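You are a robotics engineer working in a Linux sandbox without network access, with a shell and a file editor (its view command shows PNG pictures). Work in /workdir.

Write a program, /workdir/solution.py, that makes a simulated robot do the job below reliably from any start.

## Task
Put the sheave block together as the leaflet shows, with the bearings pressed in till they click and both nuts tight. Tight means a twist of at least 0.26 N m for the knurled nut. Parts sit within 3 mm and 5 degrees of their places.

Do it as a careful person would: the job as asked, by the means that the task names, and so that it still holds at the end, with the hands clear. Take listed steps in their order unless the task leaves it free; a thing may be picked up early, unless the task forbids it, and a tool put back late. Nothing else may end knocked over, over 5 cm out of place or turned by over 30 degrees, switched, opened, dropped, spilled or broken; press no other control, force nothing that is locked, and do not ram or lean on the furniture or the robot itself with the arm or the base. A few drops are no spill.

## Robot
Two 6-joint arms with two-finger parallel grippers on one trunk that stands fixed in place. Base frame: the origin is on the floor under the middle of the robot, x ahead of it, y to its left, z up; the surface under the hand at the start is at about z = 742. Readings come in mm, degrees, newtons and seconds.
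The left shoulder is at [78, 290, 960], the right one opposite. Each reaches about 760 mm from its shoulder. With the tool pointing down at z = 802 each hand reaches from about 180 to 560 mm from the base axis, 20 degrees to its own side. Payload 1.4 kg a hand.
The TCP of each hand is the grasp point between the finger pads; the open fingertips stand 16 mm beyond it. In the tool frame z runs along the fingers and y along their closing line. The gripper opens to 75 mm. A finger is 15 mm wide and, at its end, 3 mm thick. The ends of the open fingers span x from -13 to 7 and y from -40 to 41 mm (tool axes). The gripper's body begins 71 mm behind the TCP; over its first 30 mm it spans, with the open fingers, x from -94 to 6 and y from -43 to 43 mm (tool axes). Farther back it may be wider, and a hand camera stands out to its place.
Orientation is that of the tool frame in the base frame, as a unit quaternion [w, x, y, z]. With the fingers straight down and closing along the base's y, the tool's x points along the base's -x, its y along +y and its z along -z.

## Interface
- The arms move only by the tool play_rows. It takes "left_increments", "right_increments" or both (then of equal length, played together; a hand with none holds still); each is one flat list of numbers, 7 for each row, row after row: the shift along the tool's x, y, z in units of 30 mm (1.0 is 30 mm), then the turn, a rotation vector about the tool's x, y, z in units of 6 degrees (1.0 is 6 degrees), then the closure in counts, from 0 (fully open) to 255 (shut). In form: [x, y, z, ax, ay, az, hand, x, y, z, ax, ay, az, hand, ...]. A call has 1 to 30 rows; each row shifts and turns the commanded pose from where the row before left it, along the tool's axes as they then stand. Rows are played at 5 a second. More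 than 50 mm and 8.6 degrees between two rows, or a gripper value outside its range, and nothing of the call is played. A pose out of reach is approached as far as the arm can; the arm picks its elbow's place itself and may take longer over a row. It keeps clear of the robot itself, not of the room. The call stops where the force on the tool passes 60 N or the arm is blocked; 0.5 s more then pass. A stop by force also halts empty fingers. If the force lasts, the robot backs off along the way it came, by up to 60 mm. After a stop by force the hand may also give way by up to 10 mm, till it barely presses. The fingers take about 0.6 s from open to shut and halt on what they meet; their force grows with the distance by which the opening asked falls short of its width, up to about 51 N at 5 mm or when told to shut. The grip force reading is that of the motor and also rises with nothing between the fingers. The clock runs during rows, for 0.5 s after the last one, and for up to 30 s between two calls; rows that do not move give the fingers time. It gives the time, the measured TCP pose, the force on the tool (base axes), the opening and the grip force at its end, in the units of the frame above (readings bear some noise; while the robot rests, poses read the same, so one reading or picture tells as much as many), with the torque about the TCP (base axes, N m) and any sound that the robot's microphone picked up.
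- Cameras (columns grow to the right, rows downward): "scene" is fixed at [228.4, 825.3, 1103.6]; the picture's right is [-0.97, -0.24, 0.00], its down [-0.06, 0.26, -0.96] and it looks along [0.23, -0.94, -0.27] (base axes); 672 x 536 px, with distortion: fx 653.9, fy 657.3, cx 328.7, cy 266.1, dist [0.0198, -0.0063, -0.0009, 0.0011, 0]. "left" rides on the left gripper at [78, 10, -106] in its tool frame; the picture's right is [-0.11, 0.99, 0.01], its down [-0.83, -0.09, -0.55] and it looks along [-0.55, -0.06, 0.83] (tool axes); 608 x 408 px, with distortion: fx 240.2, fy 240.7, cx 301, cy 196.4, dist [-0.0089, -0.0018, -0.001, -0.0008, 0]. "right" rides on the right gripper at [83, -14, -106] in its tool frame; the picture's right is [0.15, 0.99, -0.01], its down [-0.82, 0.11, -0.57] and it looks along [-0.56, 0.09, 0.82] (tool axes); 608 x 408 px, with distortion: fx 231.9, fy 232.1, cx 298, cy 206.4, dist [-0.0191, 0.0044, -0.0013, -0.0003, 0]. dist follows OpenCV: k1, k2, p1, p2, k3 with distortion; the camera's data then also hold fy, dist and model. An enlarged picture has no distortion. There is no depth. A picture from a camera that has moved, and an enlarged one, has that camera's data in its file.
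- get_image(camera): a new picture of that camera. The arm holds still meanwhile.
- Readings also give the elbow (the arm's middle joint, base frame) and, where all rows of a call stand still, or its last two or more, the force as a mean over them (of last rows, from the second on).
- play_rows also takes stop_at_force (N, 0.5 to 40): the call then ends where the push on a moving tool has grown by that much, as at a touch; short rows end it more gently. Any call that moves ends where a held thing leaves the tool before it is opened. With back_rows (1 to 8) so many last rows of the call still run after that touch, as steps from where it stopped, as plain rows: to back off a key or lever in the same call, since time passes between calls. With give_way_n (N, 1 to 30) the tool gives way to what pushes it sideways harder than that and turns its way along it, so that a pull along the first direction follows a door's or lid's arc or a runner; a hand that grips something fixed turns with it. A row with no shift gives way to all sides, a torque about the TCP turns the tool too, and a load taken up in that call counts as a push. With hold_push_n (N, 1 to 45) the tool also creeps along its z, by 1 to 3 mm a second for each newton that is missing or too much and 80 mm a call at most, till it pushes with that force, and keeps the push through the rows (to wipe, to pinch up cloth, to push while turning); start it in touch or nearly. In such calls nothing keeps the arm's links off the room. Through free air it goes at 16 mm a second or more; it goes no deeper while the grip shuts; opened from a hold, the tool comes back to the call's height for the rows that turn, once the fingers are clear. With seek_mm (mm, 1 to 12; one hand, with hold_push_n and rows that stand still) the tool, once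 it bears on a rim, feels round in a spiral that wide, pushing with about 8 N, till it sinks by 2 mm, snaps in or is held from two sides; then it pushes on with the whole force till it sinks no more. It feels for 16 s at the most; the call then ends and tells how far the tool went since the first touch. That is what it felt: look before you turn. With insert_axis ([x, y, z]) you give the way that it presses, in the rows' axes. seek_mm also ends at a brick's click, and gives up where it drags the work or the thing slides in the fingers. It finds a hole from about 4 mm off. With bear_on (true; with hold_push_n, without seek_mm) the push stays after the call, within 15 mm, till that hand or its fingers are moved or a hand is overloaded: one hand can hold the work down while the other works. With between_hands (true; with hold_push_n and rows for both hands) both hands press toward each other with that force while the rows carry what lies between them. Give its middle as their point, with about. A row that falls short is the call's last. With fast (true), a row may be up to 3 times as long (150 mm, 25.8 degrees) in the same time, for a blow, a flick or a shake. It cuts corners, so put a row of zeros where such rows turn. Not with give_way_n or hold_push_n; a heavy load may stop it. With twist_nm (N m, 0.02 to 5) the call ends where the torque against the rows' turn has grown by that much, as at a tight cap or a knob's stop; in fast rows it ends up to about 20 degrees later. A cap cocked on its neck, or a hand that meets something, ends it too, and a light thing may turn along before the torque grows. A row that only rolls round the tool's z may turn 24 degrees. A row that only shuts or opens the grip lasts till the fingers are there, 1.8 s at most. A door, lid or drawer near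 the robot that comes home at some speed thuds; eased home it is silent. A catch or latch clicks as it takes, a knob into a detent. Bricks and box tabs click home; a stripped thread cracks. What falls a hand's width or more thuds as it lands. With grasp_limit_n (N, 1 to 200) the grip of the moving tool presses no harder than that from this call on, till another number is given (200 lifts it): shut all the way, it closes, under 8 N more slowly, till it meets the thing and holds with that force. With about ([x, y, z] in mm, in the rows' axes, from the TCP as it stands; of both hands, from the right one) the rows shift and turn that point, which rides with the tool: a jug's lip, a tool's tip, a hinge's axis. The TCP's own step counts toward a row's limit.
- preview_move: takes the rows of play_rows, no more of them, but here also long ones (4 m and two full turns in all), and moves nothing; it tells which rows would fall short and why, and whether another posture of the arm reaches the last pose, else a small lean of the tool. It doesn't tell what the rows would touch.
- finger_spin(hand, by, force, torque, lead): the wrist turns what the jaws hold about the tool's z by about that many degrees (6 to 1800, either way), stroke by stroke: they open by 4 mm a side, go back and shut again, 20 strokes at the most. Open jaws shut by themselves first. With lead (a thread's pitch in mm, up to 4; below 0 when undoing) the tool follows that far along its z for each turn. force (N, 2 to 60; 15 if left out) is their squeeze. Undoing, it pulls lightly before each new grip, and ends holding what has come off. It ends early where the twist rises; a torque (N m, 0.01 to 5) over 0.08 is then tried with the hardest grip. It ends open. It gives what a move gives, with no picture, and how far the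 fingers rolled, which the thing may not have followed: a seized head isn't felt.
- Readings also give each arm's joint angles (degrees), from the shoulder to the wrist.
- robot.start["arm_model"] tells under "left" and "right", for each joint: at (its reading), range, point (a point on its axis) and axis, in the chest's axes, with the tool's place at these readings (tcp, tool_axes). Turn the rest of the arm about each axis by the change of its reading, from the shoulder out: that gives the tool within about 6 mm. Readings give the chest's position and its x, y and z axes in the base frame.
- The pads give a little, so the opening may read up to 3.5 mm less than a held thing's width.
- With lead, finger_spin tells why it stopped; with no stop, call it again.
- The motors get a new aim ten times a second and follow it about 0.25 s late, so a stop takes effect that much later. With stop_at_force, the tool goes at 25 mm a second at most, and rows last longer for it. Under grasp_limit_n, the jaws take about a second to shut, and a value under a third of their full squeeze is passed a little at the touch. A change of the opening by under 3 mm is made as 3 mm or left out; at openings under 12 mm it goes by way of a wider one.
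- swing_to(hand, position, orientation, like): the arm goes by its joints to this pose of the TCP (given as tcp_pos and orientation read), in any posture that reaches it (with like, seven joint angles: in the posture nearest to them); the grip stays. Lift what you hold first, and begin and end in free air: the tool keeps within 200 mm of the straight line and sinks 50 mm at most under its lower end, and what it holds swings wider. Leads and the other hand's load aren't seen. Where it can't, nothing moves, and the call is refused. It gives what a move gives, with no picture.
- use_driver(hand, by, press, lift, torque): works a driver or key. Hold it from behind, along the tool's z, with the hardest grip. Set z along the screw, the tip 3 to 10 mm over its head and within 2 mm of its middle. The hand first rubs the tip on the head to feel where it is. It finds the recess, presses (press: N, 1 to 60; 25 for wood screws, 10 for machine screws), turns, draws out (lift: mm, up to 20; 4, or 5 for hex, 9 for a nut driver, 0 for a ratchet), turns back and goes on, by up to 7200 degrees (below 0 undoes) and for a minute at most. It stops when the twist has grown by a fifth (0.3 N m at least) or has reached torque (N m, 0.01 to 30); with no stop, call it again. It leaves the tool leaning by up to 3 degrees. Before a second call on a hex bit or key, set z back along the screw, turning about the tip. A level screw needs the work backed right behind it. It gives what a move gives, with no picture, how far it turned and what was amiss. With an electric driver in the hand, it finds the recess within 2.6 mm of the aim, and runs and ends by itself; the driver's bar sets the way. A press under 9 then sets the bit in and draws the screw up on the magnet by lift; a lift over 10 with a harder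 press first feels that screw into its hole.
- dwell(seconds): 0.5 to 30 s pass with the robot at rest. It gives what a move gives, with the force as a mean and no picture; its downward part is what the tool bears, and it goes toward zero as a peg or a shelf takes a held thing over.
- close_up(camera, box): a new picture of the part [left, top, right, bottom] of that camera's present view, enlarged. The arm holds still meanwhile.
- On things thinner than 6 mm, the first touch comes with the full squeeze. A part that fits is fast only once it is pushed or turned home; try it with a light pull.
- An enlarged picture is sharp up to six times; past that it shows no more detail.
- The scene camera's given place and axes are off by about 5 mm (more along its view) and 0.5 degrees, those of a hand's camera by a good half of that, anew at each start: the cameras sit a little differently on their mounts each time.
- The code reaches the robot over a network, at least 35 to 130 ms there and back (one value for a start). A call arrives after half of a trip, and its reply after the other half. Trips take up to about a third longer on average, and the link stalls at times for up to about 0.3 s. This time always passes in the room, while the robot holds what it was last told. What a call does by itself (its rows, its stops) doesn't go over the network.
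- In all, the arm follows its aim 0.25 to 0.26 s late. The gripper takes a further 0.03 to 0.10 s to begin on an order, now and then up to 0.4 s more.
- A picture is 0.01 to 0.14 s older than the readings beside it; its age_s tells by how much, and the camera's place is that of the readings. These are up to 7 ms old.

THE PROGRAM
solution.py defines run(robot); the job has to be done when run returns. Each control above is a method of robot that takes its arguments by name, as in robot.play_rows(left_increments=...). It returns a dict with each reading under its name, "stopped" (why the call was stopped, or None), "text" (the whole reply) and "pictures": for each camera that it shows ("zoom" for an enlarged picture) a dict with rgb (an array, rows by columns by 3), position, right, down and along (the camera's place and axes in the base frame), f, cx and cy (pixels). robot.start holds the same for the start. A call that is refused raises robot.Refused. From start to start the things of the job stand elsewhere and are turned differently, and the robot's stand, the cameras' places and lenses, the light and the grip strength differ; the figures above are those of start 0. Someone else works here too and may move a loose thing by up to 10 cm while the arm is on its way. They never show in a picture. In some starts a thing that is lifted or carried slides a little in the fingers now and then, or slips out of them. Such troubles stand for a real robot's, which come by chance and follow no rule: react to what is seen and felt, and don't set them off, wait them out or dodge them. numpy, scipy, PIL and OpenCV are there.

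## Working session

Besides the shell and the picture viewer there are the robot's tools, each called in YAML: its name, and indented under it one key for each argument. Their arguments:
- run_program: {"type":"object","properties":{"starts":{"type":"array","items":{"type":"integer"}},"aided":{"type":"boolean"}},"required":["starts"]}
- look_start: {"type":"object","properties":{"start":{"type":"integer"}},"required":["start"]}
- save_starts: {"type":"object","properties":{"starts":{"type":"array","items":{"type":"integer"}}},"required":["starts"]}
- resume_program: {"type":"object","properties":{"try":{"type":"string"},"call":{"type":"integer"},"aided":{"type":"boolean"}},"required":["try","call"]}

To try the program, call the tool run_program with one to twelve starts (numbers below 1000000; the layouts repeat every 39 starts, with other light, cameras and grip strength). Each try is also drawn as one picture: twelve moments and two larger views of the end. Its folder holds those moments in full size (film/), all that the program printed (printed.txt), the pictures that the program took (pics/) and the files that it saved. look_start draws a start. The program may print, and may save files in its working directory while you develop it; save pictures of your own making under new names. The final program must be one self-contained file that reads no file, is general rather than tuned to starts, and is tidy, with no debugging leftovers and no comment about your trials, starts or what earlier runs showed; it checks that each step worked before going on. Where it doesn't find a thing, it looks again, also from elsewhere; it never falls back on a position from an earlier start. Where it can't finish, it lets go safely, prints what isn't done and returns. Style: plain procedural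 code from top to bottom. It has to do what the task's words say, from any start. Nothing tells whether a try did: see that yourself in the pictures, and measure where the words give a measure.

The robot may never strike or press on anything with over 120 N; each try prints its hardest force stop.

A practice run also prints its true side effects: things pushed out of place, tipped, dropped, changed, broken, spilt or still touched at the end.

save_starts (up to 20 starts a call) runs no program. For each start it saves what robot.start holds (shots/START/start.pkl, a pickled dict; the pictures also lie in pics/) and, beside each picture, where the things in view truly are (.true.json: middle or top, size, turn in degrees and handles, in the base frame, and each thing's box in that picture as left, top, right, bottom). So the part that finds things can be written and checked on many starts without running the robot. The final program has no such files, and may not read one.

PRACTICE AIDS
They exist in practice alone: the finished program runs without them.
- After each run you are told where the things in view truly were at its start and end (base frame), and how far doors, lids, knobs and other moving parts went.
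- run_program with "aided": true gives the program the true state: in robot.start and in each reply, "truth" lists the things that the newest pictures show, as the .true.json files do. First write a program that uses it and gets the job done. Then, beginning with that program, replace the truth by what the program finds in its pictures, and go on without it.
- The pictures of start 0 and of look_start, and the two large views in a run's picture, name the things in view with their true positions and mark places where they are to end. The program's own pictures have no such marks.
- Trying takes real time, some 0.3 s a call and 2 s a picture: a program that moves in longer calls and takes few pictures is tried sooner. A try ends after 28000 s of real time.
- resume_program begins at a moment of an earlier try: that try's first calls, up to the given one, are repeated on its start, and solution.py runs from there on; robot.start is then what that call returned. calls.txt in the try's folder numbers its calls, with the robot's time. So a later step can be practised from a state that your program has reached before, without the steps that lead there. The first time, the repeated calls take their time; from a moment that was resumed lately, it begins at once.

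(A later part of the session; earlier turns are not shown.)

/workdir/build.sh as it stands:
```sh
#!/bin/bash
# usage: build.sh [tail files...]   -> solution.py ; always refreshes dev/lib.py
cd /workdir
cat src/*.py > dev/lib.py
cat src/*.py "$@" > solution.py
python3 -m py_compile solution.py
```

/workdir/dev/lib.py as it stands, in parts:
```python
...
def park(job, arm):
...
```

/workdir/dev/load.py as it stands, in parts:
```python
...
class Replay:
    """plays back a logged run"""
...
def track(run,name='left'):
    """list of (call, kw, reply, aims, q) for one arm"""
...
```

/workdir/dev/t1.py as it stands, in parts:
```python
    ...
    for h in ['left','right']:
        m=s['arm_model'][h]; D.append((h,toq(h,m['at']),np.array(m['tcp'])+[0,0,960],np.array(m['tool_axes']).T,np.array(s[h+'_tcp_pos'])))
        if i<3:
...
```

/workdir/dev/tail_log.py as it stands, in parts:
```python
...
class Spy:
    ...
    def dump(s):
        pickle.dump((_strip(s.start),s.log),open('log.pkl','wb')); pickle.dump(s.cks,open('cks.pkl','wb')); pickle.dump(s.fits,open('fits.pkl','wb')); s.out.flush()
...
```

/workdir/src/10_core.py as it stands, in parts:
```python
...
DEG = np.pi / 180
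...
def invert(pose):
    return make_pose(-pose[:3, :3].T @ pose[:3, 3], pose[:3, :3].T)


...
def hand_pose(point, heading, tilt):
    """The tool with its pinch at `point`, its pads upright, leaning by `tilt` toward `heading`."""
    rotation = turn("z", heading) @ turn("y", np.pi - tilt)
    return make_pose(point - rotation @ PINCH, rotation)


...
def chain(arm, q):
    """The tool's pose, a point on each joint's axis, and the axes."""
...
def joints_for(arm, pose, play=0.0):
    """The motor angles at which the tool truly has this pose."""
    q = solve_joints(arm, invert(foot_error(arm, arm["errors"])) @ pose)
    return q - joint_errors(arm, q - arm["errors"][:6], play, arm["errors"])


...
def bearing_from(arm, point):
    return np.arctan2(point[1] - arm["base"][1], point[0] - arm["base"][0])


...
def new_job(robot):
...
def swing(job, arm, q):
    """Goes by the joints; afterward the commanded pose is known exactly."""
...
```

```bash
cd /workdir && cat runs/013_start1/dev.txt | cut -c1-150
```

```text
96 seed plate [468.22  57.14 732.4 ] [-2.78  3.14  1.4 ] 0.7
96 seed cover [380.31 -38.2  744.27] [-2.69  2.8   1.27] 0.75
96 seed pillar [553.03  26.98 732.32] [-2.97  3.98  1.32] 0.64
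96 seed spacer [ 515.94 -134.3   732.27] [-2.06  3.7   1.27] 0.68
96 seed spacer [ 408.4  -243.01  732.21] [-1.6   2.99  1.21] 0.8
96 seed sheave [ 324.43 -179.09  732.1 ] [-2.57  2.91  1.1 ] 0.73
96 seed roller [466.43 359.7  740.37] [-4.57  3.7   1.37] 0.79
96 seed washer [471.63 317.67 748.41] [-4.37  3.67  1.41] 0.67
96 seed spacer [359.27 221.15 732.33] [-3.73  3.15  1.33] 0.68
96 seed spacer [ 363.21 -351.14  732.42] [-1.79  2.86  1.42] 0.74
96 seed sheave [ 432.7  -179.24  732.2 ] [-2.3   2.76  1.2 ] 0.78
96 seed roller [334.89 121.12 732.27] [-4.11  3.12  1.27] 0.77
96 seed washer [482.95 265.64 748.37] [-4.05  3.64  1.37] 0.66
96 seed bearing [386.44 288.16 732.5 ] [-4.56  3.16  1.5 ] 0.73
96 seed nut [ 493.47 -240.1   732.23] [-1.53  2.9   1.23] 0.83
96 seed bearing [316.26 284.73 732.55] [-4.74  2.73  1.55] 0.74
96 CHECKPOINT spacer t=86 real=117
96 plan left 2.01 [ 14.   -14.76  -9.74]
98 look spacer share 0.73 [ 0.19  0.25  0.2   0.   -0.    0.  ]
100 look spacer share 0.77 [-0.48 -0.   -0.44  0.01  0.    0.  ]
101 at grip [-2.69 -0.04 -0.11]
102 at grip [ 0.9  -0.63 -0.24]
103 shut 15.8 25.4
105 held spacer share 0.76 [ 1.65 -0.13  0.16 -0.05 -3.17  0.  ]
107 look plate share 0.81 [-0.33 -0.34  0.2  -0.03  0.   -0.12]
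108 held spacer share 0.75 [-0.04  0.02  0.15 -0.05 -0.42 -0.  ]
108 hover [-0.4   1.15  5.86] F [-0.02  0.76  0.8 ] lean [-0.31 -0.24  0.  ]
109 near [-0.93 -0.62  2.9 ] F [-6.11  0.6  -0.1 ] lean [0.25 0.19 0.  ]
110 down [ 0.1   0.03 -8.53] F [0.28 0.35 1.2 ] lean [-0.24  0.01  0.  ]
111 seat [  0.33  -0.16 -64.03] F [-2.2   1.19  1.7 ] lean [-0.06 -0.13  0.  ]
111 left 2.47
114 look plate share 0.81 [ 0.23 -0.28  0.27  0.03 -0.06 -0.06]
115 look spacer share 0.87 [ 0.1   0.29 -0.26 -0.    0.   -0.  ]
115 CHECKPOINT spacer t=120 real=150
115 plan right 1.95 [14.   -9.57 36.77]
118 look spacer share 0.73 [ 0.69  1.23 -0.1   0.01 -0.01  0.  ]
120 look spacer share 0.78 [-0.31 -0.53 -0.19 -0.   -0.    0.  ]
121 at grip [-1.67 -0.07 -0.25]
122 at grip [-1.99  0.1  -0.74]
123 at grip [-0.73  0.03 -0.52]
124 shut 15.8 26.5
126 held spacer share 0.76 [ 1.48  0.18 -0.35 -0.    1.17 -0.  ]
128 look plate share 0.77 [-0.49 -0.41 -0.57 -0.01 -0.02  0.16]
129 held spacer share 0.83 [ 0.52  0.06 -0.56 -0.01  0.41  0.  ]
129 hover [1.15 1.85 9.99] F [0.44 0.42 1.6 ] lean [-0.19 -0.08  0.  ]
130 near [-1.56  0.46  2.31] F [ 1.02 -0.14  1.  ] lean [0.25 0.02 0.  ]
131 down [-0.99  0.14 -2.14] F [-0.68 -0.24  5.4 ] lean [0.2 0.1 0. ]
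132 held spacer share 0.80 [ 0.28  0.03 -0.18 -0.   -0.1   0.  ]
132 seen [-0.71  0.17 -2.32] F [-0.68 -0.24  5.4 ] lean [0.09 0.1  0.  ]
133 press [  1.37  -0.36 -19.04] F [-2.1  0.7  2.2] lean [-0.13  0.2   0.  ]
134 seat [  1.8   -0.17 -64.61] F [0.32 0.76 1.2 ] lean [-0.48  0.04  0.  ]
134 left 1.89
137 look plate share 0.78 [ 0.72  1.05  0.33  0.1   0.06 -0.24]
138 look spacer share 0.85 [ 0.04 -0.2  -0.38 -0.   -0.    0.  ]
138 CHECKPOINT sheave t=155 real=184
138 plan left 0.97 [ 20.   -61.1  -54.75]
141 look sheave share 0.57 [-0.14  0.37 -0.75  0.04  0.02 -0.  ]
143 look sheave share 0.63 [-0.13  0.62 -0.56 -0.06 -0.03  0.  ]
144 at grip [ 0.48 -0.04  1.7 ]
145 at grip [1.5  0.27 0.17]
146 shut 57.0 25.1
148 held sheave share 0.66 [ 1.51 -0.19  0.49  0.14  1.06  0.  ]
150 look plate share 0.82 [-1.6   0.09 -0.27  0.07 -0.07  0.26]
151 held sheave share 0.69 [-0.19  0.02  0.13  0.05  0.07 -0.  ]
151 hover [-1.08 -0.65  7.78] F [ 1.64 -0.45  0.6 ] lean [-0.02 -0.13  0.  ]
152 near [-0.84  0.47  3.14] F [0.19 0.31 0.8 ] lean [-0.18  0.05  0.  ]
153 down [ 0.58 -0.19 -6.06] F [ 0.08 -0.41  2.2 ] lean [-0.33  0.19  0.  ]
154 seat [  0.65  -1.3  -54.82] F [ 0.11 -0.72  1.5 ] lean [-0.5   0.03  0.  ]
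154 left 1.68
157 look plate share 0.78 [ 0.78 -0.07  0.37  0.12 -0.05 -0.18]
158 look sheave share 0.69 [-0.06  0.07 -0.68 -0.05  0.04  0.  ]
158 CHECKPOINT sheave t=189 real=219
158 plan right 0.29 [14.   17.95 51.79]
161 look sheave share 0.55 [ 0.26  0.99 -0.93 -0.03  0.05 -0.  ]
163 look sheave share 0.68 [-0.73 -0.54  0.52  0.03 -0.12  0.  ]
164 at grip [-1.26 -0.11 -1.39]
165 shut 57.0 25.3
167 held sheave share 0.75 [ 1.05  0.18 -0.19 -0.03  1.13 -0.  ]
169 look plate share 0.77 [ 0.02 -0.61 -0.41 -0.05  0.11 -0.1 ]
170 held sheave share 0.73 [ 0.02  0.04  0.01  0.04 -0.06  0.  ]
170 hover [-0.49  0.5   6.34] F [-7.    0.49 -0.5 ] lean [-0.06  0.13  0.  ]
171 near [-1.84  0.33  1.33] F [ 2.58 -1.06  0.3 ] lean [0.27 0.13 0.  ]
172 down [-2.65  0.33 -1.58] F [ 2.22 -0.54  6.8 ] lean [0.25 0.13 0.  ]
173 held sheave share 0.71 [ 0.05 -0.01  0.04  0.01 -0.16 -0.  ]
173 seen [-2.6   0.33 -1.54] F [ 2.22 -0.54  6.8 ] lean [0.1  0.08 0.  ]
174 press [-2.28  0.68 -1.98] F [1.68 0.24 9.3 ] lean [0.01 0.25 0.  ]
176 look plate share 0.78 [ 0.16  0.86 -0.02 -0.02  0.06 -0.03]
177 held sheave share 0.71 [ 0.04 -0.03 -0.04 -0.03 -0.03 -0.  ]
177 hover [-6.66  1.15  0.65] F [-2.04  0.78 -1.7 ] lean [0.86 0.09 0.  ]
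178 near [-1.56  0.44  2.28] F [-6.38  0.15 -0.2 ] lean [0.13 0.17 0.  ]
179 down [ -0.61   0.47 -12.68] F [2.7 0.1 0.2] lean [ 0.1  -0.18  0.  ]
180 seat [ -0.55   0.45 -54.9 ] F [1.06 0.08 0.9 ] lean [-0.04 -0.05  0.  ]
180 left 1.6
183 look plate share 0.72 [ 0.26  0.37 -0.07  0.1   0.07  0.02]
184 look sheave share 0.58 [-0.44 -0.1  -0.65 -0.05 -0.04 -0.  ]
184 CHECKPOINT bearing t=225 real=263
184 plan left 1.57 [ 14.    -2.08 -24.68]
187 look bearing share 0.67 [-0.1  -0.24  0.4  -0.   -0.01  0.  ]
189 look bearing share 0.73 [ 0.3   0.8  -0.02  0.01 -0.01  0.  ]
190 at grip [-1.71  0.02 -0.41]
191 at grip [-1.04  0.16 -0.41]
192 shut 24.8 26.3
194 held bearing share 0.66 [ 0.37 -0.06 -0.14  0.12 -0.58  0.  ]
196 look plate share 0.80 [-0.24 -1.44  0.12 -0.24 -0.06 -0.  ]
197 held bearing share 0.67 [ 0.03 -0.02 -0.03  0.05  0.17  0.  ]
197 hover [1.53 0.74 6.46] F [-0.71  0.11  1.4 ] lean [-0.07 -0.07  0.  ]
198 near [1.65 0.59 4.59] F [2.26 0.6  0.9 ] lean [-0.25 -0.09  0.  ]
199 down [ 0.76  0.   -7.6 ] F [0.01 0.22 1.  ] lean [-0.07 -0.07  0.  ]
200 seat [  0.92  -0.42 -18.3 ] F [ 4.26  0.31 11.9 ] lean [ 0.02 -0.03  0.  ]
200 left 20.2
203 look plate share 0.79 [ 0.1   0.32  0.75  0.03 -0.04  0.1 ]
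204 look bearing share 0.27 [-1.01 -1.67 -0.23 -0.    0.    0.  ]
204 CHECKPOINT bearing t=256 real=292
204 plan left 1.53 [ 14.    -3.41 -36.14]
206 look bearing share 0.64 [ 0.12  0.03  0.43 -0.   -0.01 -0.  ]
208 look bearing share 0.71 [ 0.06  0.49 -0.19  0.01 -0.02  0.  ]
209 at grip [-0.49 -0.25 -0.1 ]
210 shut 25.1 25.8
212 held bearing share 0.66 [ 0.63 -0.08 -0.27 -0.01 -0.52 -0.  ]
214 look plate share 0.75 [-0.18  0.21 -0.93 -0.12 -0.1  -0.02]
215 held bearing share 0.67 [-0.06  0.02 -0.01 -0.01  0.12 -0.  ]
215 hover [ 0.17 -1.56  6.45] F [-5.63  1.09 -0.4 ] lean [0.27 0.2  0.  ]
216 near [ 3.57 -0.51  6.73] F [ 4.81 -0.82  1.2 ] lean [-0.5   0.06  0.  ]
217 down [ 3.98  0.05 -1.19] F [ 4.48 -0.2   4.9 ] lean [-0.93  0.02  0.  ]
218 held bearing share 0.66 [-0.14  0.01  0.03  0.02  0.62 -0.  ]
218 seen [ 3.84  0.06 -1.16] F [ 4.48 -0.2   4.9 ] lean [-0.31  0.    0.  ]
219 press [ 6.52 -0.12 -2.05] F [4.08 0.01 6.9 ] lean [-1.5   0.32  0.  ]
221 look plate share 0.74 [-0.63  0.05 -0.06 -0.    0.05  0.04]
222 held bearing share 0.67 [-0.49  0.    0.01  0.01  2.98 -0.  ]
222 hover [ 0.4   0.14 10.1 ] F [-4.65 -0.92 -1.5 ] lean [3.04 0.04 0.  ]
223 near [1.   0.24 0.07] F [ 7.2  -0.19 -0.1 ] lean [ 0.46 -0.12  0.  ]
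224 down [  0.75   0.07 -10.33] F [ 6.27 -0.62 -0.6 ] lean [-0.06  0.04  0.  ]
225 seat [  1.31  -0.39 -18.72] F [ 0.93  0.93 10.6 ] lean [-0.26  0.17  0.  ]
225 left 19.78
228 look plate share 0.73 [ 0.36  0.23  0.52  0.05 -0.   -0.01]
229 look bearing share 0.27 [-1.55 -2.12 -0.08  0.   -0.    0.  ]
229 CHECKPOINT pillar t=288 real=333
229 plan left 2.78 [ 26.   -28.98 -30.66]
231 look pillar share 0.85 [-0.09  1.72 -0.21 -0.01 -0.06 -0.  ]
233 look pillar share 0.85 [-0.26 -1.46  0.16  0.02 -0.04  0.  ]
234 at grip [1.14 0.39 1.48]
235 shut 17.1 25.5
237 held pillar share 0.87 [-0.29 -0.09 -0.19 -0.03 -0.51 -0.  ]
239 look plate share 0.76 [ 0.51 -0.68 -0.72 -0.06  0.08 -0.07]
240 held pillar share 0.80 [-0.23  0.02  0.17 -0.02 -0.21 -0.  ]
240 hover [-0.26 -2.18  6.77] F [ 2.52 -0.13  1.1 ] lean [-0.48  0.07  0.  ]
241 near [-3.8  -1.17  0.88] F [-4.82 -0.3   0.3 ] lean [0.54 0.01 0.  ]
242 down [ 6.06 -0.04  0.17] F [-2.42  0.54  3.4 ] lean [-1.51  0.03  0.  ]
243 held pillar share 0.82 [ 0.12  0.03  0.1   0.03 -0.14  0.  ]
243 seen [ 6.18 -0.01  0.27] F [-2.42  0.54  3.4 ] lean [-1.65  0.    0.  ]
244 press [11.01 -0.1  -0.13] F [-4.31 -1.16  5.9 ] lean [-2.73  0.01  0.  ]
246 look plate share 0.76 [-0.93  0.95  0.71  0.07 -0.03  0.12]
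247 held pillar share 0.77 [-0.61 -0.02  0.62 -0.08 -0.25  0.  ]
247 hover [-3.72 -0.88  5.06] F [-0.48 -0.17 -3.1 ] lean [0.34 0.17 0.  ]
248 near [-0.79  1.06  3.79] F [-2.48 -1.12  0.  ] lean [-0.15  0.06  0.  ]
249 down [ -1.    -0.37 -11.16] F [-1.27 -0.4   0.9 ] lean [0.14 0.01 0.  ]
250 seat [ -1.12  -0.73 -48.35] F [0.21 0.24 1.1 ] lean [-0.04  0.07  0.  ]
250 left 1.15
253 look plate share 0.77 [ 1.09 -0.66  0.15  0.04  0.04 -0.1 ]
254 look pillar share 0.89 [-0.31 -0.45 -0.27 -0.02 -0.02  0.  ]
254 CHECKPOINT roller t=317 real=373
254 plan left 2.58 [ 14.   -33.05 -19.89]
256 look roller share 0.78 [ 0.47  0.   -1.02 -0.03 -0.03 -0.  ]
258 look roller share 0.77 [ 0.68 -0.27 -0.43 -0.04  0.   -0.  ]
259 at grip [-0.96 -0.14  1.38]
260 shut 13.0 25.0
262 held roller share 0.77 [ 0.27 -0.06 -0.15  0.1   0.04 -0.  ]
264 look plate share 0.78 [-1.06 -0.1  -0.35 -0.07  0.06  0.11]
265 held roller share 0.85 [ 0.07 -0.04 -0.2   0.05  0.17  0.  ]
265 hover [ 1.08 -1.78 10.4 ] F [ 0.67 -0.39  1.7 ] lean [-0.04 -0.16  0.  ]
266 near [-0.86 -0.23  2.28] F [-0.83  0.23  1.5 ] lean [ 0.29 -0.02  0.  ]
267 down [-0.71 -0.24 -2.31] F [1.48 0.32 5.6 ] lean [ 0.25 -0.02  0.  ]
268 held roller share 0.80 [ 0.16 -0.05 -0.16 -0.07  0.08  0.  ]
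268 seen [-0.55 -0.29 -2.47] F [1.48 0.32 5.6 ] lean [0.33 0.05 0.  ]
269 press [-0.51 -0.3  -2.94] F [ 3.46  0.72 10.6 ] lean [ 0.27 -0.07  0.  ]
271 look plate share 0.80 [-0.3   0.54  0.67  0.09 -0.07  0.05]
272 held roller share 0.85 [ 0.1  -0.04 -0.15 -0.01  0.05 -0.  ]
272 hover [-4.23 -0.35  2.11] F [ 0.04 -0.41 -2.9 ] lean [ 1.24 -0.04  0.  ]
273 near [ 0.05 -0.48  4.58] F [ 4.64 -0.77 -0.1 ] lean [-0.2  -0.06  0.  ]
274 down [-1.02  0.2  -3.2 ] F [-1.46  0.22  3.8 ] lean [-0.2  -0.22  0.  ]
275 seat [  1.63  -0.17 -52.25] F [2.08 0.12 0.7 ] lean [-0.3   0.01  0.  ]
275 left -2.75
278 look plate share 0.79 [ 0.08 -0.38 -0.21 -0.03 -0.01  0.11]
279 look roller share 0.76 [-0.37 -0.9  -0.   -0.01 -0.   -0.  ]
279 CHECKPOINT roller t=346 real=416
279 plan left 3.04 [ 20.     8.36 -54.61]
281 look roller share 0.82 [ 1.51  0.65 -1.12 -0.   -0.04 -0.  ]
283 look roller share 0.87 [ 0.47 -0.07 -0.62 -0.01 -0.02  0.  ]
284 at grip [-1.31  0.19  0.87]
285 shut 12.4 18.9
287 held roller share 0.97 [ 1.06 -0.22 -0.02  0.16  0.45  0.  ]
289 look plate share 0.68 [ 0.95 -0.55 -0.47 -0.07 -0.02  0.1 ]
290 held roller share 0.96 [-0.01 -0.   -0.08  0.02  0.15 -0.  ]
290 hover [0.8  1.22 9.21] F [2.06 0.02 1.4 ] lean [-0.11  0.    0.  ]
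291 near [0.68 0.68 2.36] F [-5.15  0.41  0.8 ] lean [-0.   -0.04  0.  ]
292 down [ 2.2  -0.72 -7.68] F [0.24 0.33 1.4 ] lean [-0.25  0.09  0.  ]
293 seat [  2.47  -0.54 -47.39] F [-0.42  0.82  1.2 ] lean [-0.23  0.07  0.  ]
293 left 2.11
296 look plate share 0.74 [ 0.14  0.22 -0.14  0.01 -0.05 -0.09]
297 look roller share 0.92 [-0.09 -0.37 -0.97  0.03  0.01 -0.  ]
```

```bash
cd /workdir && for s in 0 20; do grep -v seed runs/013_start$s/dev.txt | grep -v '^ ' | cut -c1-150; done
```

```text
96 CHECKPOINT spacer t=90 real=120
96 plan left 1.9 [ 14.   -30.13 -32.65]
98 look spacer share 0.78 [ 0.04 -0.31 -0.13  0.01  0.01  0.  ]
100 look spacer share 0.83 [ 0.64  1.25 -0.16 -0.   -0.    0.  ]
101 at grip [-0.4  -0.38 -0.28]
102 shut 16.9 22.3
104 held spacer share 0.68 [ 1.17 -0.15 -0.68 -0.01 -0.89 -0.  ]
106 look plate share 0.75 [ 0.55 -0.69  0.3   0.03 -0.13 -0.05]
107 held spacer share 0.74 [ 0.94 -0.05 -0.77 -0.01 -0.5  -0.  ]
107 hover [-0.44  1.1   4.36] F [-0.82  0.9  -0.2 ] lean [-0.04 -0.1   0.  ]
108 near [-0.18 -0.56  1.45] F [-2.49  0.18  0.3 ] lean [-0.04  0.35  0.  ]
109 down [ 1.39 -0.29 -6.84] F [-1.74  0.31  1.6 ] lean [-0.2   0.14  0.  ]
110 seat [  1.48  -0.26 -66.39] F [1.76 0.41 0.4 ] lean [-0.22  0.09  0.  ]
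110 left 0.11
113 look plate share 0.75 [0.1  0.01 0.23 0.04 0.02 0.  ]
114 look spacer share 0.86 [-0.06 -0.55 -0.44 -0.    0.01  0.  ]
114 CHECKPOINT spacer t=124 real=153
114 plan right 2.08 [14.   16.52 14.94]
117 look spacer share 0.74 [-0.14  1.22 -0.45  0.    0.01  0.  ]
119 look spacer share 0.81 [ 0.27 -0.73 -0.16  0.   -0.   -0.  ]
120 at grip [-0.31 -0.67 -0.17]
121 shut 16.9 23.1
123 held spacer share 0.72 [ 1.14  0.15 -0.21  0.03 -2.6   0.  ]
125 look plate share 0.77 [-1.47 -0.52 -0.26 -0.1   0.11  0.21]
126 held spacer share 0.72 [-0.01  0.03  0.19  0.02 -0.79 -0.  ]
126 hover [-0.18 -2.3   8.43] F [1.55 0.49 0.6 ] lean [-1.05  0.57  0.  ]
127 near [-1.01 -0.08  3.54] F [-5.77 -1.41 -0.8 ] lean [ 0.08 -0.03  0.  ]
128 down [ 1.36  0.47 -7.98] F [ 0.23 -0.6   1.8 ] lean [-0.13 -0.    0.  ]
129 seat [  1.69   0.33 -20.82] F [ 0.15  1.07 18.6 ] lean [-0.99  0.    0.  ]
129 left 45.68
132 look plate share 0.74 [-0.01  0.02  0.26  0.06  0.01 -0.02]
133 look spacer share 0.89 [ 0.21 -0.06 -0.36 -0.   -0.    0.  ]
133 CHECKPOINT sheave t=154 real=184
133 plan right 0.53 [20.    6.83 70.81]
135 look sheave share 0.62 [ 0.56  0.3  -0.61 -0.02  0.05  0.  ]
137 look sheave share 0.67 [-1.03  0.92 -0.63  0.03 -0.08 -0.  ]
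138 at grip [0.02 0.72 0.56]
139 shut 56.3 22.6
141 held sheave share 0.75 [ 1.16  0.17  0.05 -0.01  1.1  -0.  ]
143 look plate share 0.89 [-0.13  0.4  -0.42  0.11  0.14 -0.06]
144 held sheave share 0.68 [ 0.11  0.04 -0.11  0.09 -0.04  0.  ]
144 hover [-4.18  0.44  3.71] F [-4.88 -0.14 -0.4 ] lean [ 0.97 -0.23  0.  ]
145 near [-0.71  0.14  3.05] F [ 3.34 -0.11  0.  ] lean [ 0.17 -0.06  0.  ]
146 down [  0.1    0.49 -12.14] F [ 5.7  -0.43 -0.4 ] lean [-0.46 -0.08  0.  ]
147 seat [  0.82   0.8  -52.74] F [ 0.37 -0.19  0.8 ] lean [-0.4  0.2  0. ]
147 left 3.76
150 look plate share 0.80 [0.04 0.1  0.12 0.09 0.17 0.09]
151 look sheave share 0.67 [-0.37 -0.27 -0.98 -0.05 -0.05 -0.  ]
151 CHECKPOINT sheave t=178 real=211
151 plan right 0.4 [14.    5.95 60.1 ]
153 look sheave share 0.63 [ 0.43  1.21 -0.88 -0.01  0.04  0.  ]
155 look sheave share 0.71 [-0.63  0.5   0.    0.02 -0.08  0.  ]
156 at grip [ 2.36  0.06 11.33]
157 at grip [ 1.31  0.06 11.23]
158 at grip [ 1.71 -0.53 11.17]
159 shut 54.9 24.7
161 held sheave share 0.66 [ 3.09  0.08  0.05  0.03 -0.26 -0.  ]
163 look plate share 0.85 [ 0.06  0.18 -0.23  0.12 -0.1  -0.11]
164 held sheave share 0.60 [-0.11  0.03  0.04  0.07  0.09  0.  ]
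164 hover [ 1.16  2.65 22.09] F [-0.15 -0.26 -0.1 ] lean [-0.36 -0.02  0.  ]
165 near [-1.43  1.91 12.48] F [2.42 0.79 0.6 ] lean [-0.08 -0.21  0.  ]
166 down [-1.4   0.86  2.1 ] F [-0.46  1.19  0.6 ] lean [-0.25  0.1   0.  ]
167 held sheave share 0.68 [ 0.72  0.17 -0.04  0.07  1.54 -0.  ]
167 seen [-0.87  1.37  2.07] F [-0.46  1.19  0.6 ] lean [1.12 0.81 0.  ]
168 press [-0.3   3.42 -0.7 ] F [ 4.25 -0.04  2.7 ] lean [-0.44 -0.11  0.  ]
170 look plate share 0.86 [ 0.91  1.13  0.19  0.17  0.07 -0.1 ]
171 held sheave share 0.68 [-0.33  0.06 -0.02  0.12  1.19 -0.  ]
171 hover [-3.85  3.32 15.3 ] F [ 0.67  1.35 -3.1 ] lean [1.31 0.41 0.  ]
172 near [-0.14  3.55 12.4 ] F [ 4.98 -0.58  0.4 ] lean [-0.41 -0.15  0.  ]
173 down [-0.45  1.15  1.48] F [ 0.12 -0.19  1.  ] lean [-0.55 -0.12  0.  ]
174 held sheave share 0.68 [-0.03 -0.01  0.02  0.07  0.04 -0.  ]
174 seen [-0.47  1.13  1.5 ] F [ 0.12 -0.19  1.  ] lean [-0.48 -0.16  0.  ]
175 press [-0.56  0.02 -7.06] F [-1.23  0.48  0.5 ] lean [-0.66  0.14  0.  ]
176 seat [  0.55   0.57 -19.19] F [ 2.38 -0.68 14.3 ] lean [-1.1  -0.07  0.  ]
176 left 37.31
179 look plate share 0.80 [-0.26 -0.3   0.08  0.13  0.1   0.13]
180 look sheave share 0.55 [-0.28  0.39 -0.49 -0.02 -0.02  0.  ]
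180 CHECKPOINT bearing t=219 real=258
180 plan right 2.0 [20.   -5.5  40.66]
182 look bearing share 0.77 [-0.19 -0.3   0.16  0.    0.    0.  ]
184 look bearing share 0.77 [ 0.31  0.24 -0.57  0.   -0.   -0.  ]
185 at grip [0.46 0.92 9.42]
186 at grip [3.01 0.86 8.69]
187 at grip [2.18 0.75 8.04]
188 shut 12.2 21.2
188 EXC Traceback (most recent call last):
<run_path>.Trouble: the fingers closed to 12.2 mm on the bearing

96 CHECKPOINT spacer t=87 real=118
96 plan left 2.14 [ 20.   -33.54 -29.76]
98 look spacer share 0.80 [ 0.56 -0.84 -0.2  -0.    0.   -0.  ]
100 look spacer share 0.83 [ 0.51  0.74  0.24 -0.02 -0.02  0.  ]
101 at grip [-2.23 -1.25 -0.57]
102 at grip [-2.12 -0.85 -0.59]
103 at grip [ 0.26 -0.38 -0.18]
104 shut 15.9 24.9
106 held spacer share 0.77 [ 2.21 -0.08 -0.62 -0.01 -1.16 -0.  ]
108 look plate share 0.80 [-1.4  -0.97 -0.07 -0.01  0.01  0.13]
109 held spacer share 0.77 [ 0.7  -0.   -0.54  0.   -0.5   0.  ]
109 hover [ 4.24 -1.96 10.67] F [ 1.46 -0.55  2.4 ] lean [-1.23 -0.08  0.  ]
110 near [-3.   -0.57  0.92] F [-6.65 -1.27  0.1 ] lean [0.53 0.   0.  ]
111 down [ 0.23 -0.33 -2.62] F [ 1.4  -0.24  3.6 ] lean [-0.13 -0.08  0.  ]
112 held spacer share 0.81 [ 0.27 -0.03 -0.12  0.01 -0.36 -0.  ]
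112 seen [ 0.5  -0.36 -2.75] F [ 1.4  -0.24  3.6 ] lean [-0.5  -0.09  0.  ]
113 press [ 1.83 -0.58 -3.6 ] F [-2.98  0.37  6.4 ] lean [-0.9   0.25  0.  ]
114 seat [  3.19  -0.12 -64.12] F [-0.11  0.4   2.  ] lean [-0.88  0.15  0.  ]
114 left 2.38
117 look plate share 0.80 [ 0.14  0.22  0.46  0.05 -0.01  0.04]
118 look spacer share 0.94 [-0.03 -0.5  -0.31 -0.01  0.   -0.  ]
118 CHECKPOINT spacer t=124 real=154
118 plan right 1.91 [14.    4.6  30.73]
121 look spacer share 0.76 [ 1.31  0.42  0.09  0.01 -0.   -0.  ]
123 look spacer share 0.73 [ 0.1  -0.39 -0.34 -0.    0.    0.  ]
124 at grip [-3.54  0.02  6.44]
125 at grip [-3.01  0.23  5.2 ]
126 at grip [-3.69 -0.14  4.85]
127 shut 0.0 25.2
127 EXC Traceback (most recent call last):
<run_path>.Trouble: the fingers closed to 0.0 mm on the spacer
```

```bash
cd /workdir && cat > dev/t27.py <<'E'
from load import *
for run,ns in (('runs/013_start0',(154,156,157)),('runs/013_start20',(122,124,125))):
    arm,T=track(run,'right')
    for n,kw,r,aims,q in T:
        if n in ns: print(n,r['stopped'],r['text'][:420].replace('\n',' | ')); print('  aim',aims[-1]/DEG,'q',q/DEG, chain(arm,aims[-1])[0][:3,3])
print([ (j['range']) for j in Replay(run).start['arm_model']['right']['joints']] if 'joints' in Replay(run).start['arm_model']['right'] else Replay(run).start['arm_model']['right'])
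print(r.keys())
E
python3 dev/t27.py
```

```text
154 None time: 185.5 | left_tcp_pos: [219.2, 495.1, 1047.7] | left_orientation: [0.152, -0.395, 0.902, 0.085] | left_ft_force: [-0.9, -2.7, -2.5] | left_moment: [-0.04, 0.04, -0.01] | left_finger_gap: 29.9 | left_gripper_force: 0.0 | left_joint angles: [-49.6, -11.3, 0.0, 99.0, 72.1, 91.1, -2.6] | left_elbow: [39.1, 276.0, 1218.9] | right_tcp_pos: [281.7, -271.0, 783.9] | right_orientation: [0.127, -0.053, 0.99, 0.025] | right_ft_force: [0.2, 0.4,
  aim [  5.44   6.11 149.44  10.44   2.48   0.19] q [  5.88   5.59 148.98  10.72   2.11  -0.01] [ 277.84 -272.17  780.94]
156 None time: 186.6 | left_tcp_pos: [219.2, 495.1, 1047.7] | left_orientation: [0.152, -0.395, 0.902, 0.085] | left_ft_force: [-0.5, -2.9, -3.0] | left_moment: [-0.07, -0.01, -0.04] | left_finger_gap: 29.9 | left_gripper_force: 0.0 | left_joint angles: [-49.6, -11.3, 0.0, 99.0, 72.1, 91.1, -2.6] | left_elbow: [39.1, 276.0, 1218.9] | right_tcp_pos: [281.5, -270.6, 777.2] | right_orientation: [0.126, -0.053, 0.99, 0.024] | right_ft_force: [0.4, -0.
  aim [  5.74  10.44 150.95   4.67   2.09  -0.61] q [  6.     7.29 149.41   8.73   2.07  -0.07] [ 276.24 -271.7   763.18]
157 None time: 187.8 | left_tcp_pos: [219.2, 495.1, 1047.7] | left_orientation: [0.152, -0.395, 0.902, 0.085] | left_ft_force: [-1.4, -3.0, -2.8] | left_moment: [-0.03, 0.04, -0.04] | left_finger_gap: 29.9 | left_gripper_force: 0.1 | left_joint angles: [-49.6, -11.3, 0.0, 99.0, 72.1, 91.1, -2.6] | left_elbow: [39.1, 276.0, 1218.9] | right_tcp_pos: [280.5, -270.8, 777.1] | right_orientation: [0.124, -0.051, 0.991, 0.024] | right_ft_force: [0.5, -0.
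  aim [  5.7   10.44 150.95   4.67   1.83  -0.61] q [  5.99   7.29 149.42   8.94   1.99  -0.32] [ 276.34 -272.61  763.15]
122 None time: 136.1 | left_tcp_pos: [229.8, 485.1, 1043.1] | left_orientation: [0.154, -0.397, 0.902, 0.07] | left_ft_force: [-1.0, -1.7, -1.7] | left_moment: [-0.05, 0.05, -0.01] | left_finger_gap: 29.9 | left_gripper_force: 0.1 | left_joint angles: [-47.3, -11.2, 0.0, 100.0, 71.7, 90.3, 0.1] | left_elbow: [38.8, 277.1, 1218.8] | right_tcp_pos: [294.9, -281.6, 786.2] | right_orientation: [0.151, -0.073, 0.986, -0.009] | right_ft_force: [0.1, 0.5
  aim [  5.8    6.   149.11   7.87  -1.22   3.12] q [  6.08   5.49 148.67   8.52  -1.58   2.66] [ 292.75 -282.33  783.3 ]
124 None time: 137.2 | left_tcp_pos: [229.8, 485.1, 1043.1] | left_orientation: [0.154, -0.397, 0.902, 0.07] | left_ft_force: [-0.5, -2.1, -1.5] | left_moment: [0.0, 0.01, -0.02] | left_finger_gap: 29.9 | left_gripper_force: 0.1 | left_joint angles: [-47.3, -11.2, 0.0, 100.0, 71.7, 90.3, 0.1] | left_elbow: [38.8, 277.1, 1218.8] | right_tcp_pos: [293.2, -282.2, 777.7] | right_orientation: [0.151, -0.075, 0.986, -0.01] | right_ft_force: [0.6, 0.3, 2
  aim [  5.68   9.78 150.3    2.81  -1.49   3.21] q [  6.07   7.26 149.71   5.75  -1.63   2.89] [ 292.83 -283.67  768.07]
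125 None time: 138.2 | left_tcp_pos: [229.8, 485.1, 1043.1] | left_orientation: [0.154, -0.397, 0.902, 0.07] | left_ft_force: [-1.1, -1.7, -2.7] | left_moment: [-0.01, 0.01, -0.03] | left_finger_gap: 29.9 | left_gripper_force: 0.0 | left_joint angles: [-47.3, -11.2, 0.0, 100.0, 71.7, 90.3, 0.1] | left_elbow: [38.8, 277.1, 1218.8] | right_tcp_pos: [293.7, -282.0, 776.4] | right_orientation: [0.151, -0.07, 0.986, -0.009] | right_ft_force: [-0.1, 0.2
  aim [  5.68   9.78 150.3    2.61  -1.57   2.28] q [  5.99   7.67 149.66   5.39  -1.6    2.39] [ 293.59 -283.12  768.15]
{'at': [44.66, 17.87, 0.0, 85.57, 76.16, 90.05, 44.31], 'range': [[-148.0, 173.0], [-88.0, 118.0], [0.0, 0.0], [2.0, 175.0], [-88.0, 88.0], [2.0, 178.0], [-118.0, 118.0]], 'point': [[60.0, -300.0, -40.9], [74.2, -285.9, 0.0], [74.2, -285.9, 0.0], [131.8, -229.0, 251.3], [311.3, -51.7, 252.6], [339.7, -23.6, 178.9], [311.8, -51.2, 143.4]], 'axis': [[0.0, 0.0, 1.0], [-0.7029, 0.7113, 0.0], [0.0, 0.0, 0.0], [-0.7029, 0.7113, 0.0], [-0.7029, 0.7113, 0.0], [-0.7113, -0.7028, -0.0068], [0.0055, 0.0042, -1.0]], 'slides': [False, False, False, False, False, False, False], 'tcp': [268.6, -50.9, 12.1], 'tool_axes': [[-1.0, -0.0061, -0.0055], [-0.0061, 1.0, 0.0042], [0.0055, 0.0042, -1.0]]}
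dict_keys(['stopped', 'text', 'time', 'left_tcp_pos', 'left_orientation', 'left_ft_force', 'left_mean force', 'left_moment', 'left_finger_gap', 'left_gripper_force', 'left_joint angles', 'left_elbow', 'right_tcp_pos', 'right_orientation', 'right_ft_force', 'right_mean force', 'right_moment', 'right_finger_gap', 'right_gripper_force', 'right_joint angles', 'right_elbow', "right joints allow a turn about the tool's z of", 'chest position', 'chest axes', 'truth', 'pictures'])
```

```bash
cd /workdir && cat > dev/t27.py <<'E'
from load import *
import collections
C=collections.Counter()
for run in ('runs/013_start0','runs/013_start20','runs/013_start1'):
    R=Replay(run)
    for i,(n,kw,r,dt) in enumerate(R.log):
        for l in r['text'].split('\n'):
            if l.split(':')[0] not in r: C[l[:300]]+=1
for k,v in C.most_common(20): print(v,k)
print(R.log[123][2]['text'][400:])
arm,T=track('runs/013_start0','right')
for n,kw,r,aims,q in T:
    if 140<n<190: print(n,len(aims),(q-aims[-1])/DEG,chain(arm,q)[0][:3,3]-chain(arm,aims[-1])[0][:3,3],r['right_ft_force'])
E
python3 dev/t27.py
```

```text
on: [0.122, 0.069, 0.99, -0.032]
right_ft_force: [-0.2, 0.2, 0.6]
right_mean force: [-1.03, 0.74, 0.62]
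right_moment: [-0.05, 0.04, 0.04]
right_finger_gap: 15.8
right_gripper_force: 26.5
right_joint angles: [-9.0, 27.0, 0.0, 130.0, 8.7, 92.4, -1.3]
right_elbow: [198.0, -322.0, 1195.0]
right joints allow a turn about the tool's z of: [120.0, -120.0]
chest position: [0.1, 0.2, 959.9]
chest axes: [[1.0, 0.0, 0.0], [0.0, 1.0, 0.0], [0.0, 0.0, 1.0]]
142 14 [-0.31 -0.24 -0.4   1.13 -0.27 -0.38] [ 0.33 -4.19  3.26] [-3.6, -3.3, -0.4]
145 3 [-0.28  1.32 -1.34  1.56  0.45 -0.3 ] [-1.59 -2.68 -5.99] [2.6, 2.1, 0.0]
146 9 [-0.24  0.09  0.44 -0.36  0.52 -0.01] [-0.23 -1.09 -2.67] [4.6, 3.4, -0.4]
147 10 [-0.01 -0.79 -0.51  0.77  0.2   0.17] [1.35 1.54 8.95] [0.4, 0.1, 0.8]
148 2 [-0.03 -0.68 -0.51  0.77  0.26  0.17] [1.13 1.34 8.05] [-2.4, -2.3, 0.8]
149 7 [ 0.03  1.3   0.31 -0.33  0.22  0.05] [ -2.45  -0.81 -12.87] [1.9, 0.4, -3.1]
152 17 [ 0.64  0.46 -0.43 -0.59 -0.37 -0.66] [4.12 2.32 0.3 ] [2.6, 1.4, -1.0]
154 7 [ 0.44 -0.52 -0.45  0.27 -0.37 -0.21] [3.8  1.16 3.1 ] [0.2, 0.4, 1.8]
156 5 [ 0.25 -3.15 -1.54  4.05 -0.02  0.55] [ 5.22  1.04 14.16] [0.4, -0.8, 2.5]
157 3 [ 0.29 -3.15 -1.53  4.27  0.17  0.29] [ 4.12  1.79 14.08] [0.5, -0.2, 0.9]
158 3 [ 0.13 -3.18 -1.46  4.08  0.2   0.  ] [ 4.55  1.56 14.05] [0.5, 0.5, 1.6]
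159 2 [ 0.28 -3.12 -1.26  3.76  0.18  0.03] [ 4.09  1.99 13.34] [-1.4, -0.1, 1.1]
160 8 [ 0.23 -0.32 -1.77  2.98  0.21  0.15] [-1.67  1.26  7.85] [1.0, -0.2, -2.3]
162 14 [ 0.13 -0.8  -3.21  3.44 -0.57 -0.33] [ 2.27  0.91 20.15] [0.0, -0.3, -0.1]
165 9 [ 0.51 -0.86 -2.38  3.12 -0.08  0.62] [-1.2   3.41 16.89] [1.7, 1.9, 0.6]
166 13 [ 0.53 -1.26 -2.26  3.01  0.32  0.57] [-0.87  5.17 19.43] [-1.0, 0.8, 0.6]
168 9 [ 0.74 -0.45 -2.9   4.09 -0.39 -0.08] [-3.27  3.89 15.29] [3.7, 2.1, 2.7]
169 3 [ 0.59  0.5  -1.14  2.1  -0.16 -0.18] [-5.86  1.96  0.53] [-0.1, 1.5, -3.1]
172 7 [ 0.73  0.53 -2.98  3.43 -0.31  0.03] [-2.51  4.49  8.29] [4.6, 2.0, 0.4]
173 13 [ 0.45 -1.16 -2.73  3.48  0.28  0.07] [ 0.01  5.09 20.38] [0.2, -0.1, 1.0]
175 9 [ 0.43 -1.44 -2.36  3.46  0.28  0.57] [-0.32  4.38 20.69] [-1.3, -0.2, 0.5]
176 11 [ 0.39 -4.05 -3.8   7.25 -0.18  0.36] [ 1.01  3.39 45.6 ] [2.4, 0.6, 14.3]
177 2 [ 0.42 -1.99 -1.98  3.32 -0.25  0.35] [ 1.96  3.97 22.88] [0.5, 0.0, 1.5]
178 5 [ 0.37  0.27 -1.62  2.12 -0.21  0.28] [-1.92  1.53  4.44] [-2.0, -0.6, -3.2]
181 14 [ 0.81 -0.81 -1.84  3.15  0.31  0.35] [ 0.18  6.17 11.44] [4.3, 1.3, -0.8]
183 8 [ 0.62 -2.57 -1.12  2.98 -0.14 -0.37] [ 3.65  3.72 18.72] [-0.1, 0.3, 1.2]
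185 6 [ 0.57 -2.43 -1.29  3.47  0.07 -0.26] [ 3.47  3.91 17.87] [-0.3, -0.7, 1.6]
186 3 [ 0.58 -2.44 -1.22  2.89  0.4   0.44] [ 5.59  4.2  18.17] [-0.3, 0.3, 1.6]
187 3 [ 0.57 -2.33 -1.12  3.08  0.43  0.46] [ 3.7   4.36 16.94] [-1.6, -0.1, 1.8]
188 2 [ 0.59 -2.37 -1.1   2.83  0.43  0.39] [ 4.71  4.46 17.31] [-1.1, 1.2, 1.4]
```

```bash
cd /workdir && cat > dev/t27.py <<'E'
from load import *
R=Replay('runs/013_start0')
print(R.log[155][2]['text'])
print({k:v for k,v in R.log[155][2].items() if k not in R.log[153][2]})
E
python3 dev/t27.py; sed -n 154,158p runs/013_start0/calls.txt; grep -l preview runs/*/calls.txt
```

```text
time: 186.6
left_tcp_pos: [219.2, 495.1, 1047.7]
left_orientation: [0.152, -0.395, 0.902, 0.085]
left_ft_force: [-0.5, -2.9, -3.0]
left_moment: [-0.07, -0.01, -0.04]
left_finger_gap: 29.9
left_gripper_force: 0.0
left_joint angles: [-49.6, -11.3, 0.0, 99.0, 72.1, 91.1, -2.6]
left_elbow: [39.1, 276.0, 1218.9]
right_tcp_pos: [281.5, -270.6, 777.2]
right_orientation: [0.126, -0.053, 0.99, 0.024]
right_ft_force: [0.4, -0.8, 2.5]
right_moment: [-0.06, 0.07, 0.03]
right_finger_gap: 70.0
right_gripper_force: 0.1
right_joint angles: [6.0, 7.2, 0.0, 149.4, 8.8, 87.9, 0.0]
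right_elbow: [113.1, -293.9, 1222.0]
right hand out of reach, approached as far as the arm can: row 2 (row 2: the arm would meet the robot's body; short by 6.0 mm and 0.0 degrees)
right joints allow a turn about the tool's z of: [120.0, -110.0]
chest position: [0.1, 0.1, 960.1]
chest axes: [[1.0, 0.0, 0.0], [0.0, 1.0, 0.0], [0.0, 0.0, 1.0]]
{'right hand out of reach, approached as far as the arm can': "row 2 (row 2: the arm would meet the robot's body; short by 6.0 mm and 0.0 degrees)"}
154 185.5 s play_rows
155 185.6 s close_up
156 186.6 s play_rows
157 187.8 s play_rows
158 189.0 s play_rows
runs/004_start0/calls.txt
```

View /workdir/runs/013_start20/film.png

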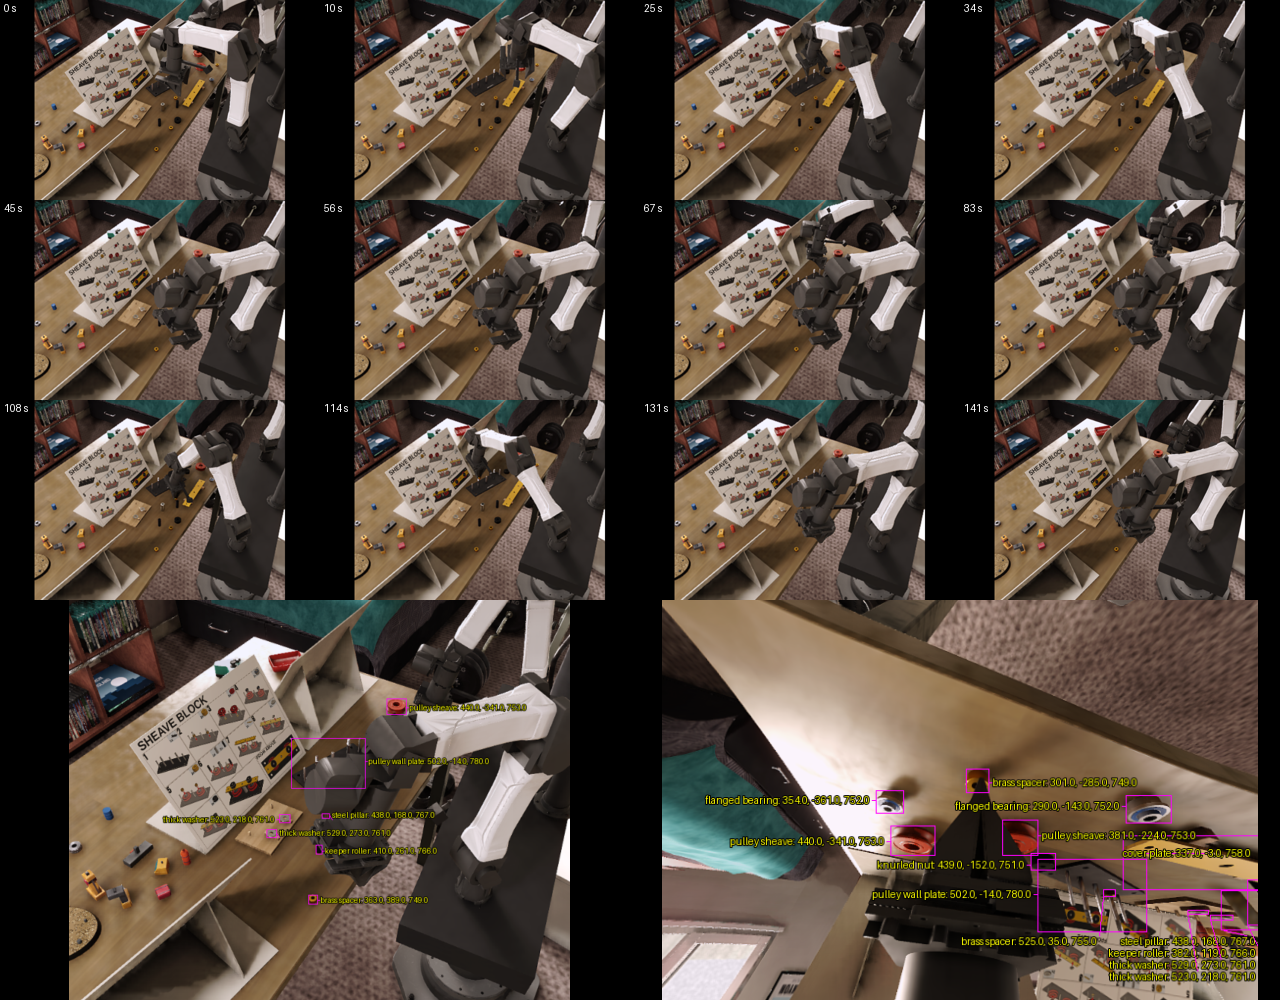

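```bash
cd /workdir && cat > dev/tail_p1.py <<'E'
def rows_to(a,poses):
    rows=[]
    for b in poses:
        st=invert(a)@b; a=b; rows.append(np.r_[st[:3,3]/30,Rotation.from_matrix(st[:3,:3]).as_rotvec()/(6*DEG),0])
    return np.ravel(rows).tolist()
def main(robot,job):
    job=new_job(robot); L,arm=job['arms']; out=[]
    for a in job['arms']: swing(job,a,joints_for(a,hand_pose(np.array([300,a['side']*300,1040.]),0,20*DEG)))
    park(job,L)
    rng=np.random.default_rng(1)
    for k in range(260):
        y=rng.uniform(-480,120); z=rng.choice([745,760,790,835,880,930]); h=rng.uniform(-60,60)*DEG; t=rng.uniform(0,36)*DEG
        h+=bearing_from(arm,[300,y])
        poses=[hand_pose(np.array([x,y,z]),h,t) for x in [400]+list(range(380,100,-10))]
        r=robot.preview_move(right_increments=rows_to(chain(arm,arm['aim'])[0],poses))
        out.append((y,z,h,t,r['text']))
    pickle.dump((arm['mount'],out),open('prev.pkl','wb'))
E
./build.sh dev/tail_log.py dev/tail_p1.py
```

```text
(no output)
```

run_program:
  starts: [20]
  aided: true

```text
start 20: the program ran to its end; ended at 18 s after 263 calls; force stops 0; side effects: none; picture: runs/014_start20/film.png
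truly, at the start (base frame, mm): pulley wall plate middle [502.0, -14.0, 780.0], turned -116.0 degrees; cover plate middle [337.0, -3.0, 758.0], turned -93.0 degrees; steel pillar middle [438.0, 168.0, 767.0], turned 53.0 degrees; brass spacer middle [412.0, 68.0, 749.0], turned 80.0 degrees; brass spacer middle [301.0, -285.0, 749.0], turned 82.0 degrees; pulley sheave middle [381.0, -224.0, 753.0], turned 62.0 degrees; keeper roller middle [382.0, 119.0, 766.0], turned 16.0 degrees; thick washer middle [529.0, 273.0, 761.0], turned 102.0 degrees; brass spacer middle [354.0, 255.0, 749.0], turned -50.0 degrees; brass spacer middle [363.0, 389.0, 749.0], turned -36.0 degrees; pulley sheave middle [440.0, -341.0, 753.0], turned -29.0 degrees; keeper roller middle [410.0, 261.0, 766.0], turned 25.0 degrees; thick washer middle [523.0, 218.0, 761.0], turned 95.0 degrees; flanged bearing middle [290.0, -143.0, 752.0], turned -126.0 degrees; knurled nut middle [439.0, -152.0, 751.0], turned -119.0 degrees; flanged bearing middle [354.0, -361.0, 752.0], turned 82.0 degrees
truly, at the end (base frame, mm): pulley wall plate middle [502.0, -14.0, 780.0], turned -116.0 degrees; cover plate middle [337.0, -3.0, 758.0], turned -93.0 degrees; steel pillar middle [438.0, 168.0, 767.0], turned 53.0 degrees; brass spacer middle [412.0, 68.0, 749.0], turned 80.0 degrees; brass spacer middle [301.0, -285.0, 749.0], turned 82.0 degrees; pulley sheave middle [381.0, -224.0, 753.0], turned 62.0 degrees; keeper roller middle [382.0, 119.0, 766.0], turned 16.0 degrees; thick washer middle [529.0, 273.0, 761.0], turned 102.0 degrees; brass spacer middle [354.0, 255.0, 749.0], turned -50.0 degrees; brass spacer middle [363.0, 389.0, 749.0], turned -36.0 degrees; pulley sheave middle [440.0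, -341.0, 753.0], turned -29.0 degrees; keeper roller middle [410.0, 261.0, 766.0], turned 25.0 degrees; thick washer middle [523.0, 218.0, 761.0], turned 95.0 degrees; flanged bearing middle [290.0, -143.0, 752.0], turned -126.0 degrees; knurled nut middle [439.0, -152.0, 751.0], turned -119.0 degrees; flanged bearing middle [354.0, -361.0, 752.0], turned 82.0 degrees
```

```bash
cd /workdir && python3 -c "
import pickle
m,o=pickle.load(open('runs/014_start20/prev.pkl','rb'))
for x in o[:3]: print(x[:4],x[4][:700])
"
```

```text
(-172.90702517984596, np.int64(880), np.float64(-0.25825999355294293), 0.5960540267916768) every row is in reach
(-292.9011287937087, np.int64(930), np.float64(-0.13101470127206685), 0.5200608776207033) right hand would fall short: row 15, 16, 17, 18, 19, 20, 21, 22, 23, 24, 25, 26, 27, 28, 29 (row 15: the arm would meet the robot's body; short by 11.0 mm and 0.0 degrees; no clear posture reaches the last pose from here)
(-234.48051817850325, np.int64(835), np.float64(-0.7229740109927212), 0.473446249319276) right hand would fall short: row 20, 21, 22, 23, 24, 25, 26, 27, 28, 29 (row 20: the arm would meet the robot's body; short by 8.0 mm and 0.0 degrees; no clear posture reaches the last pose from here)
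```

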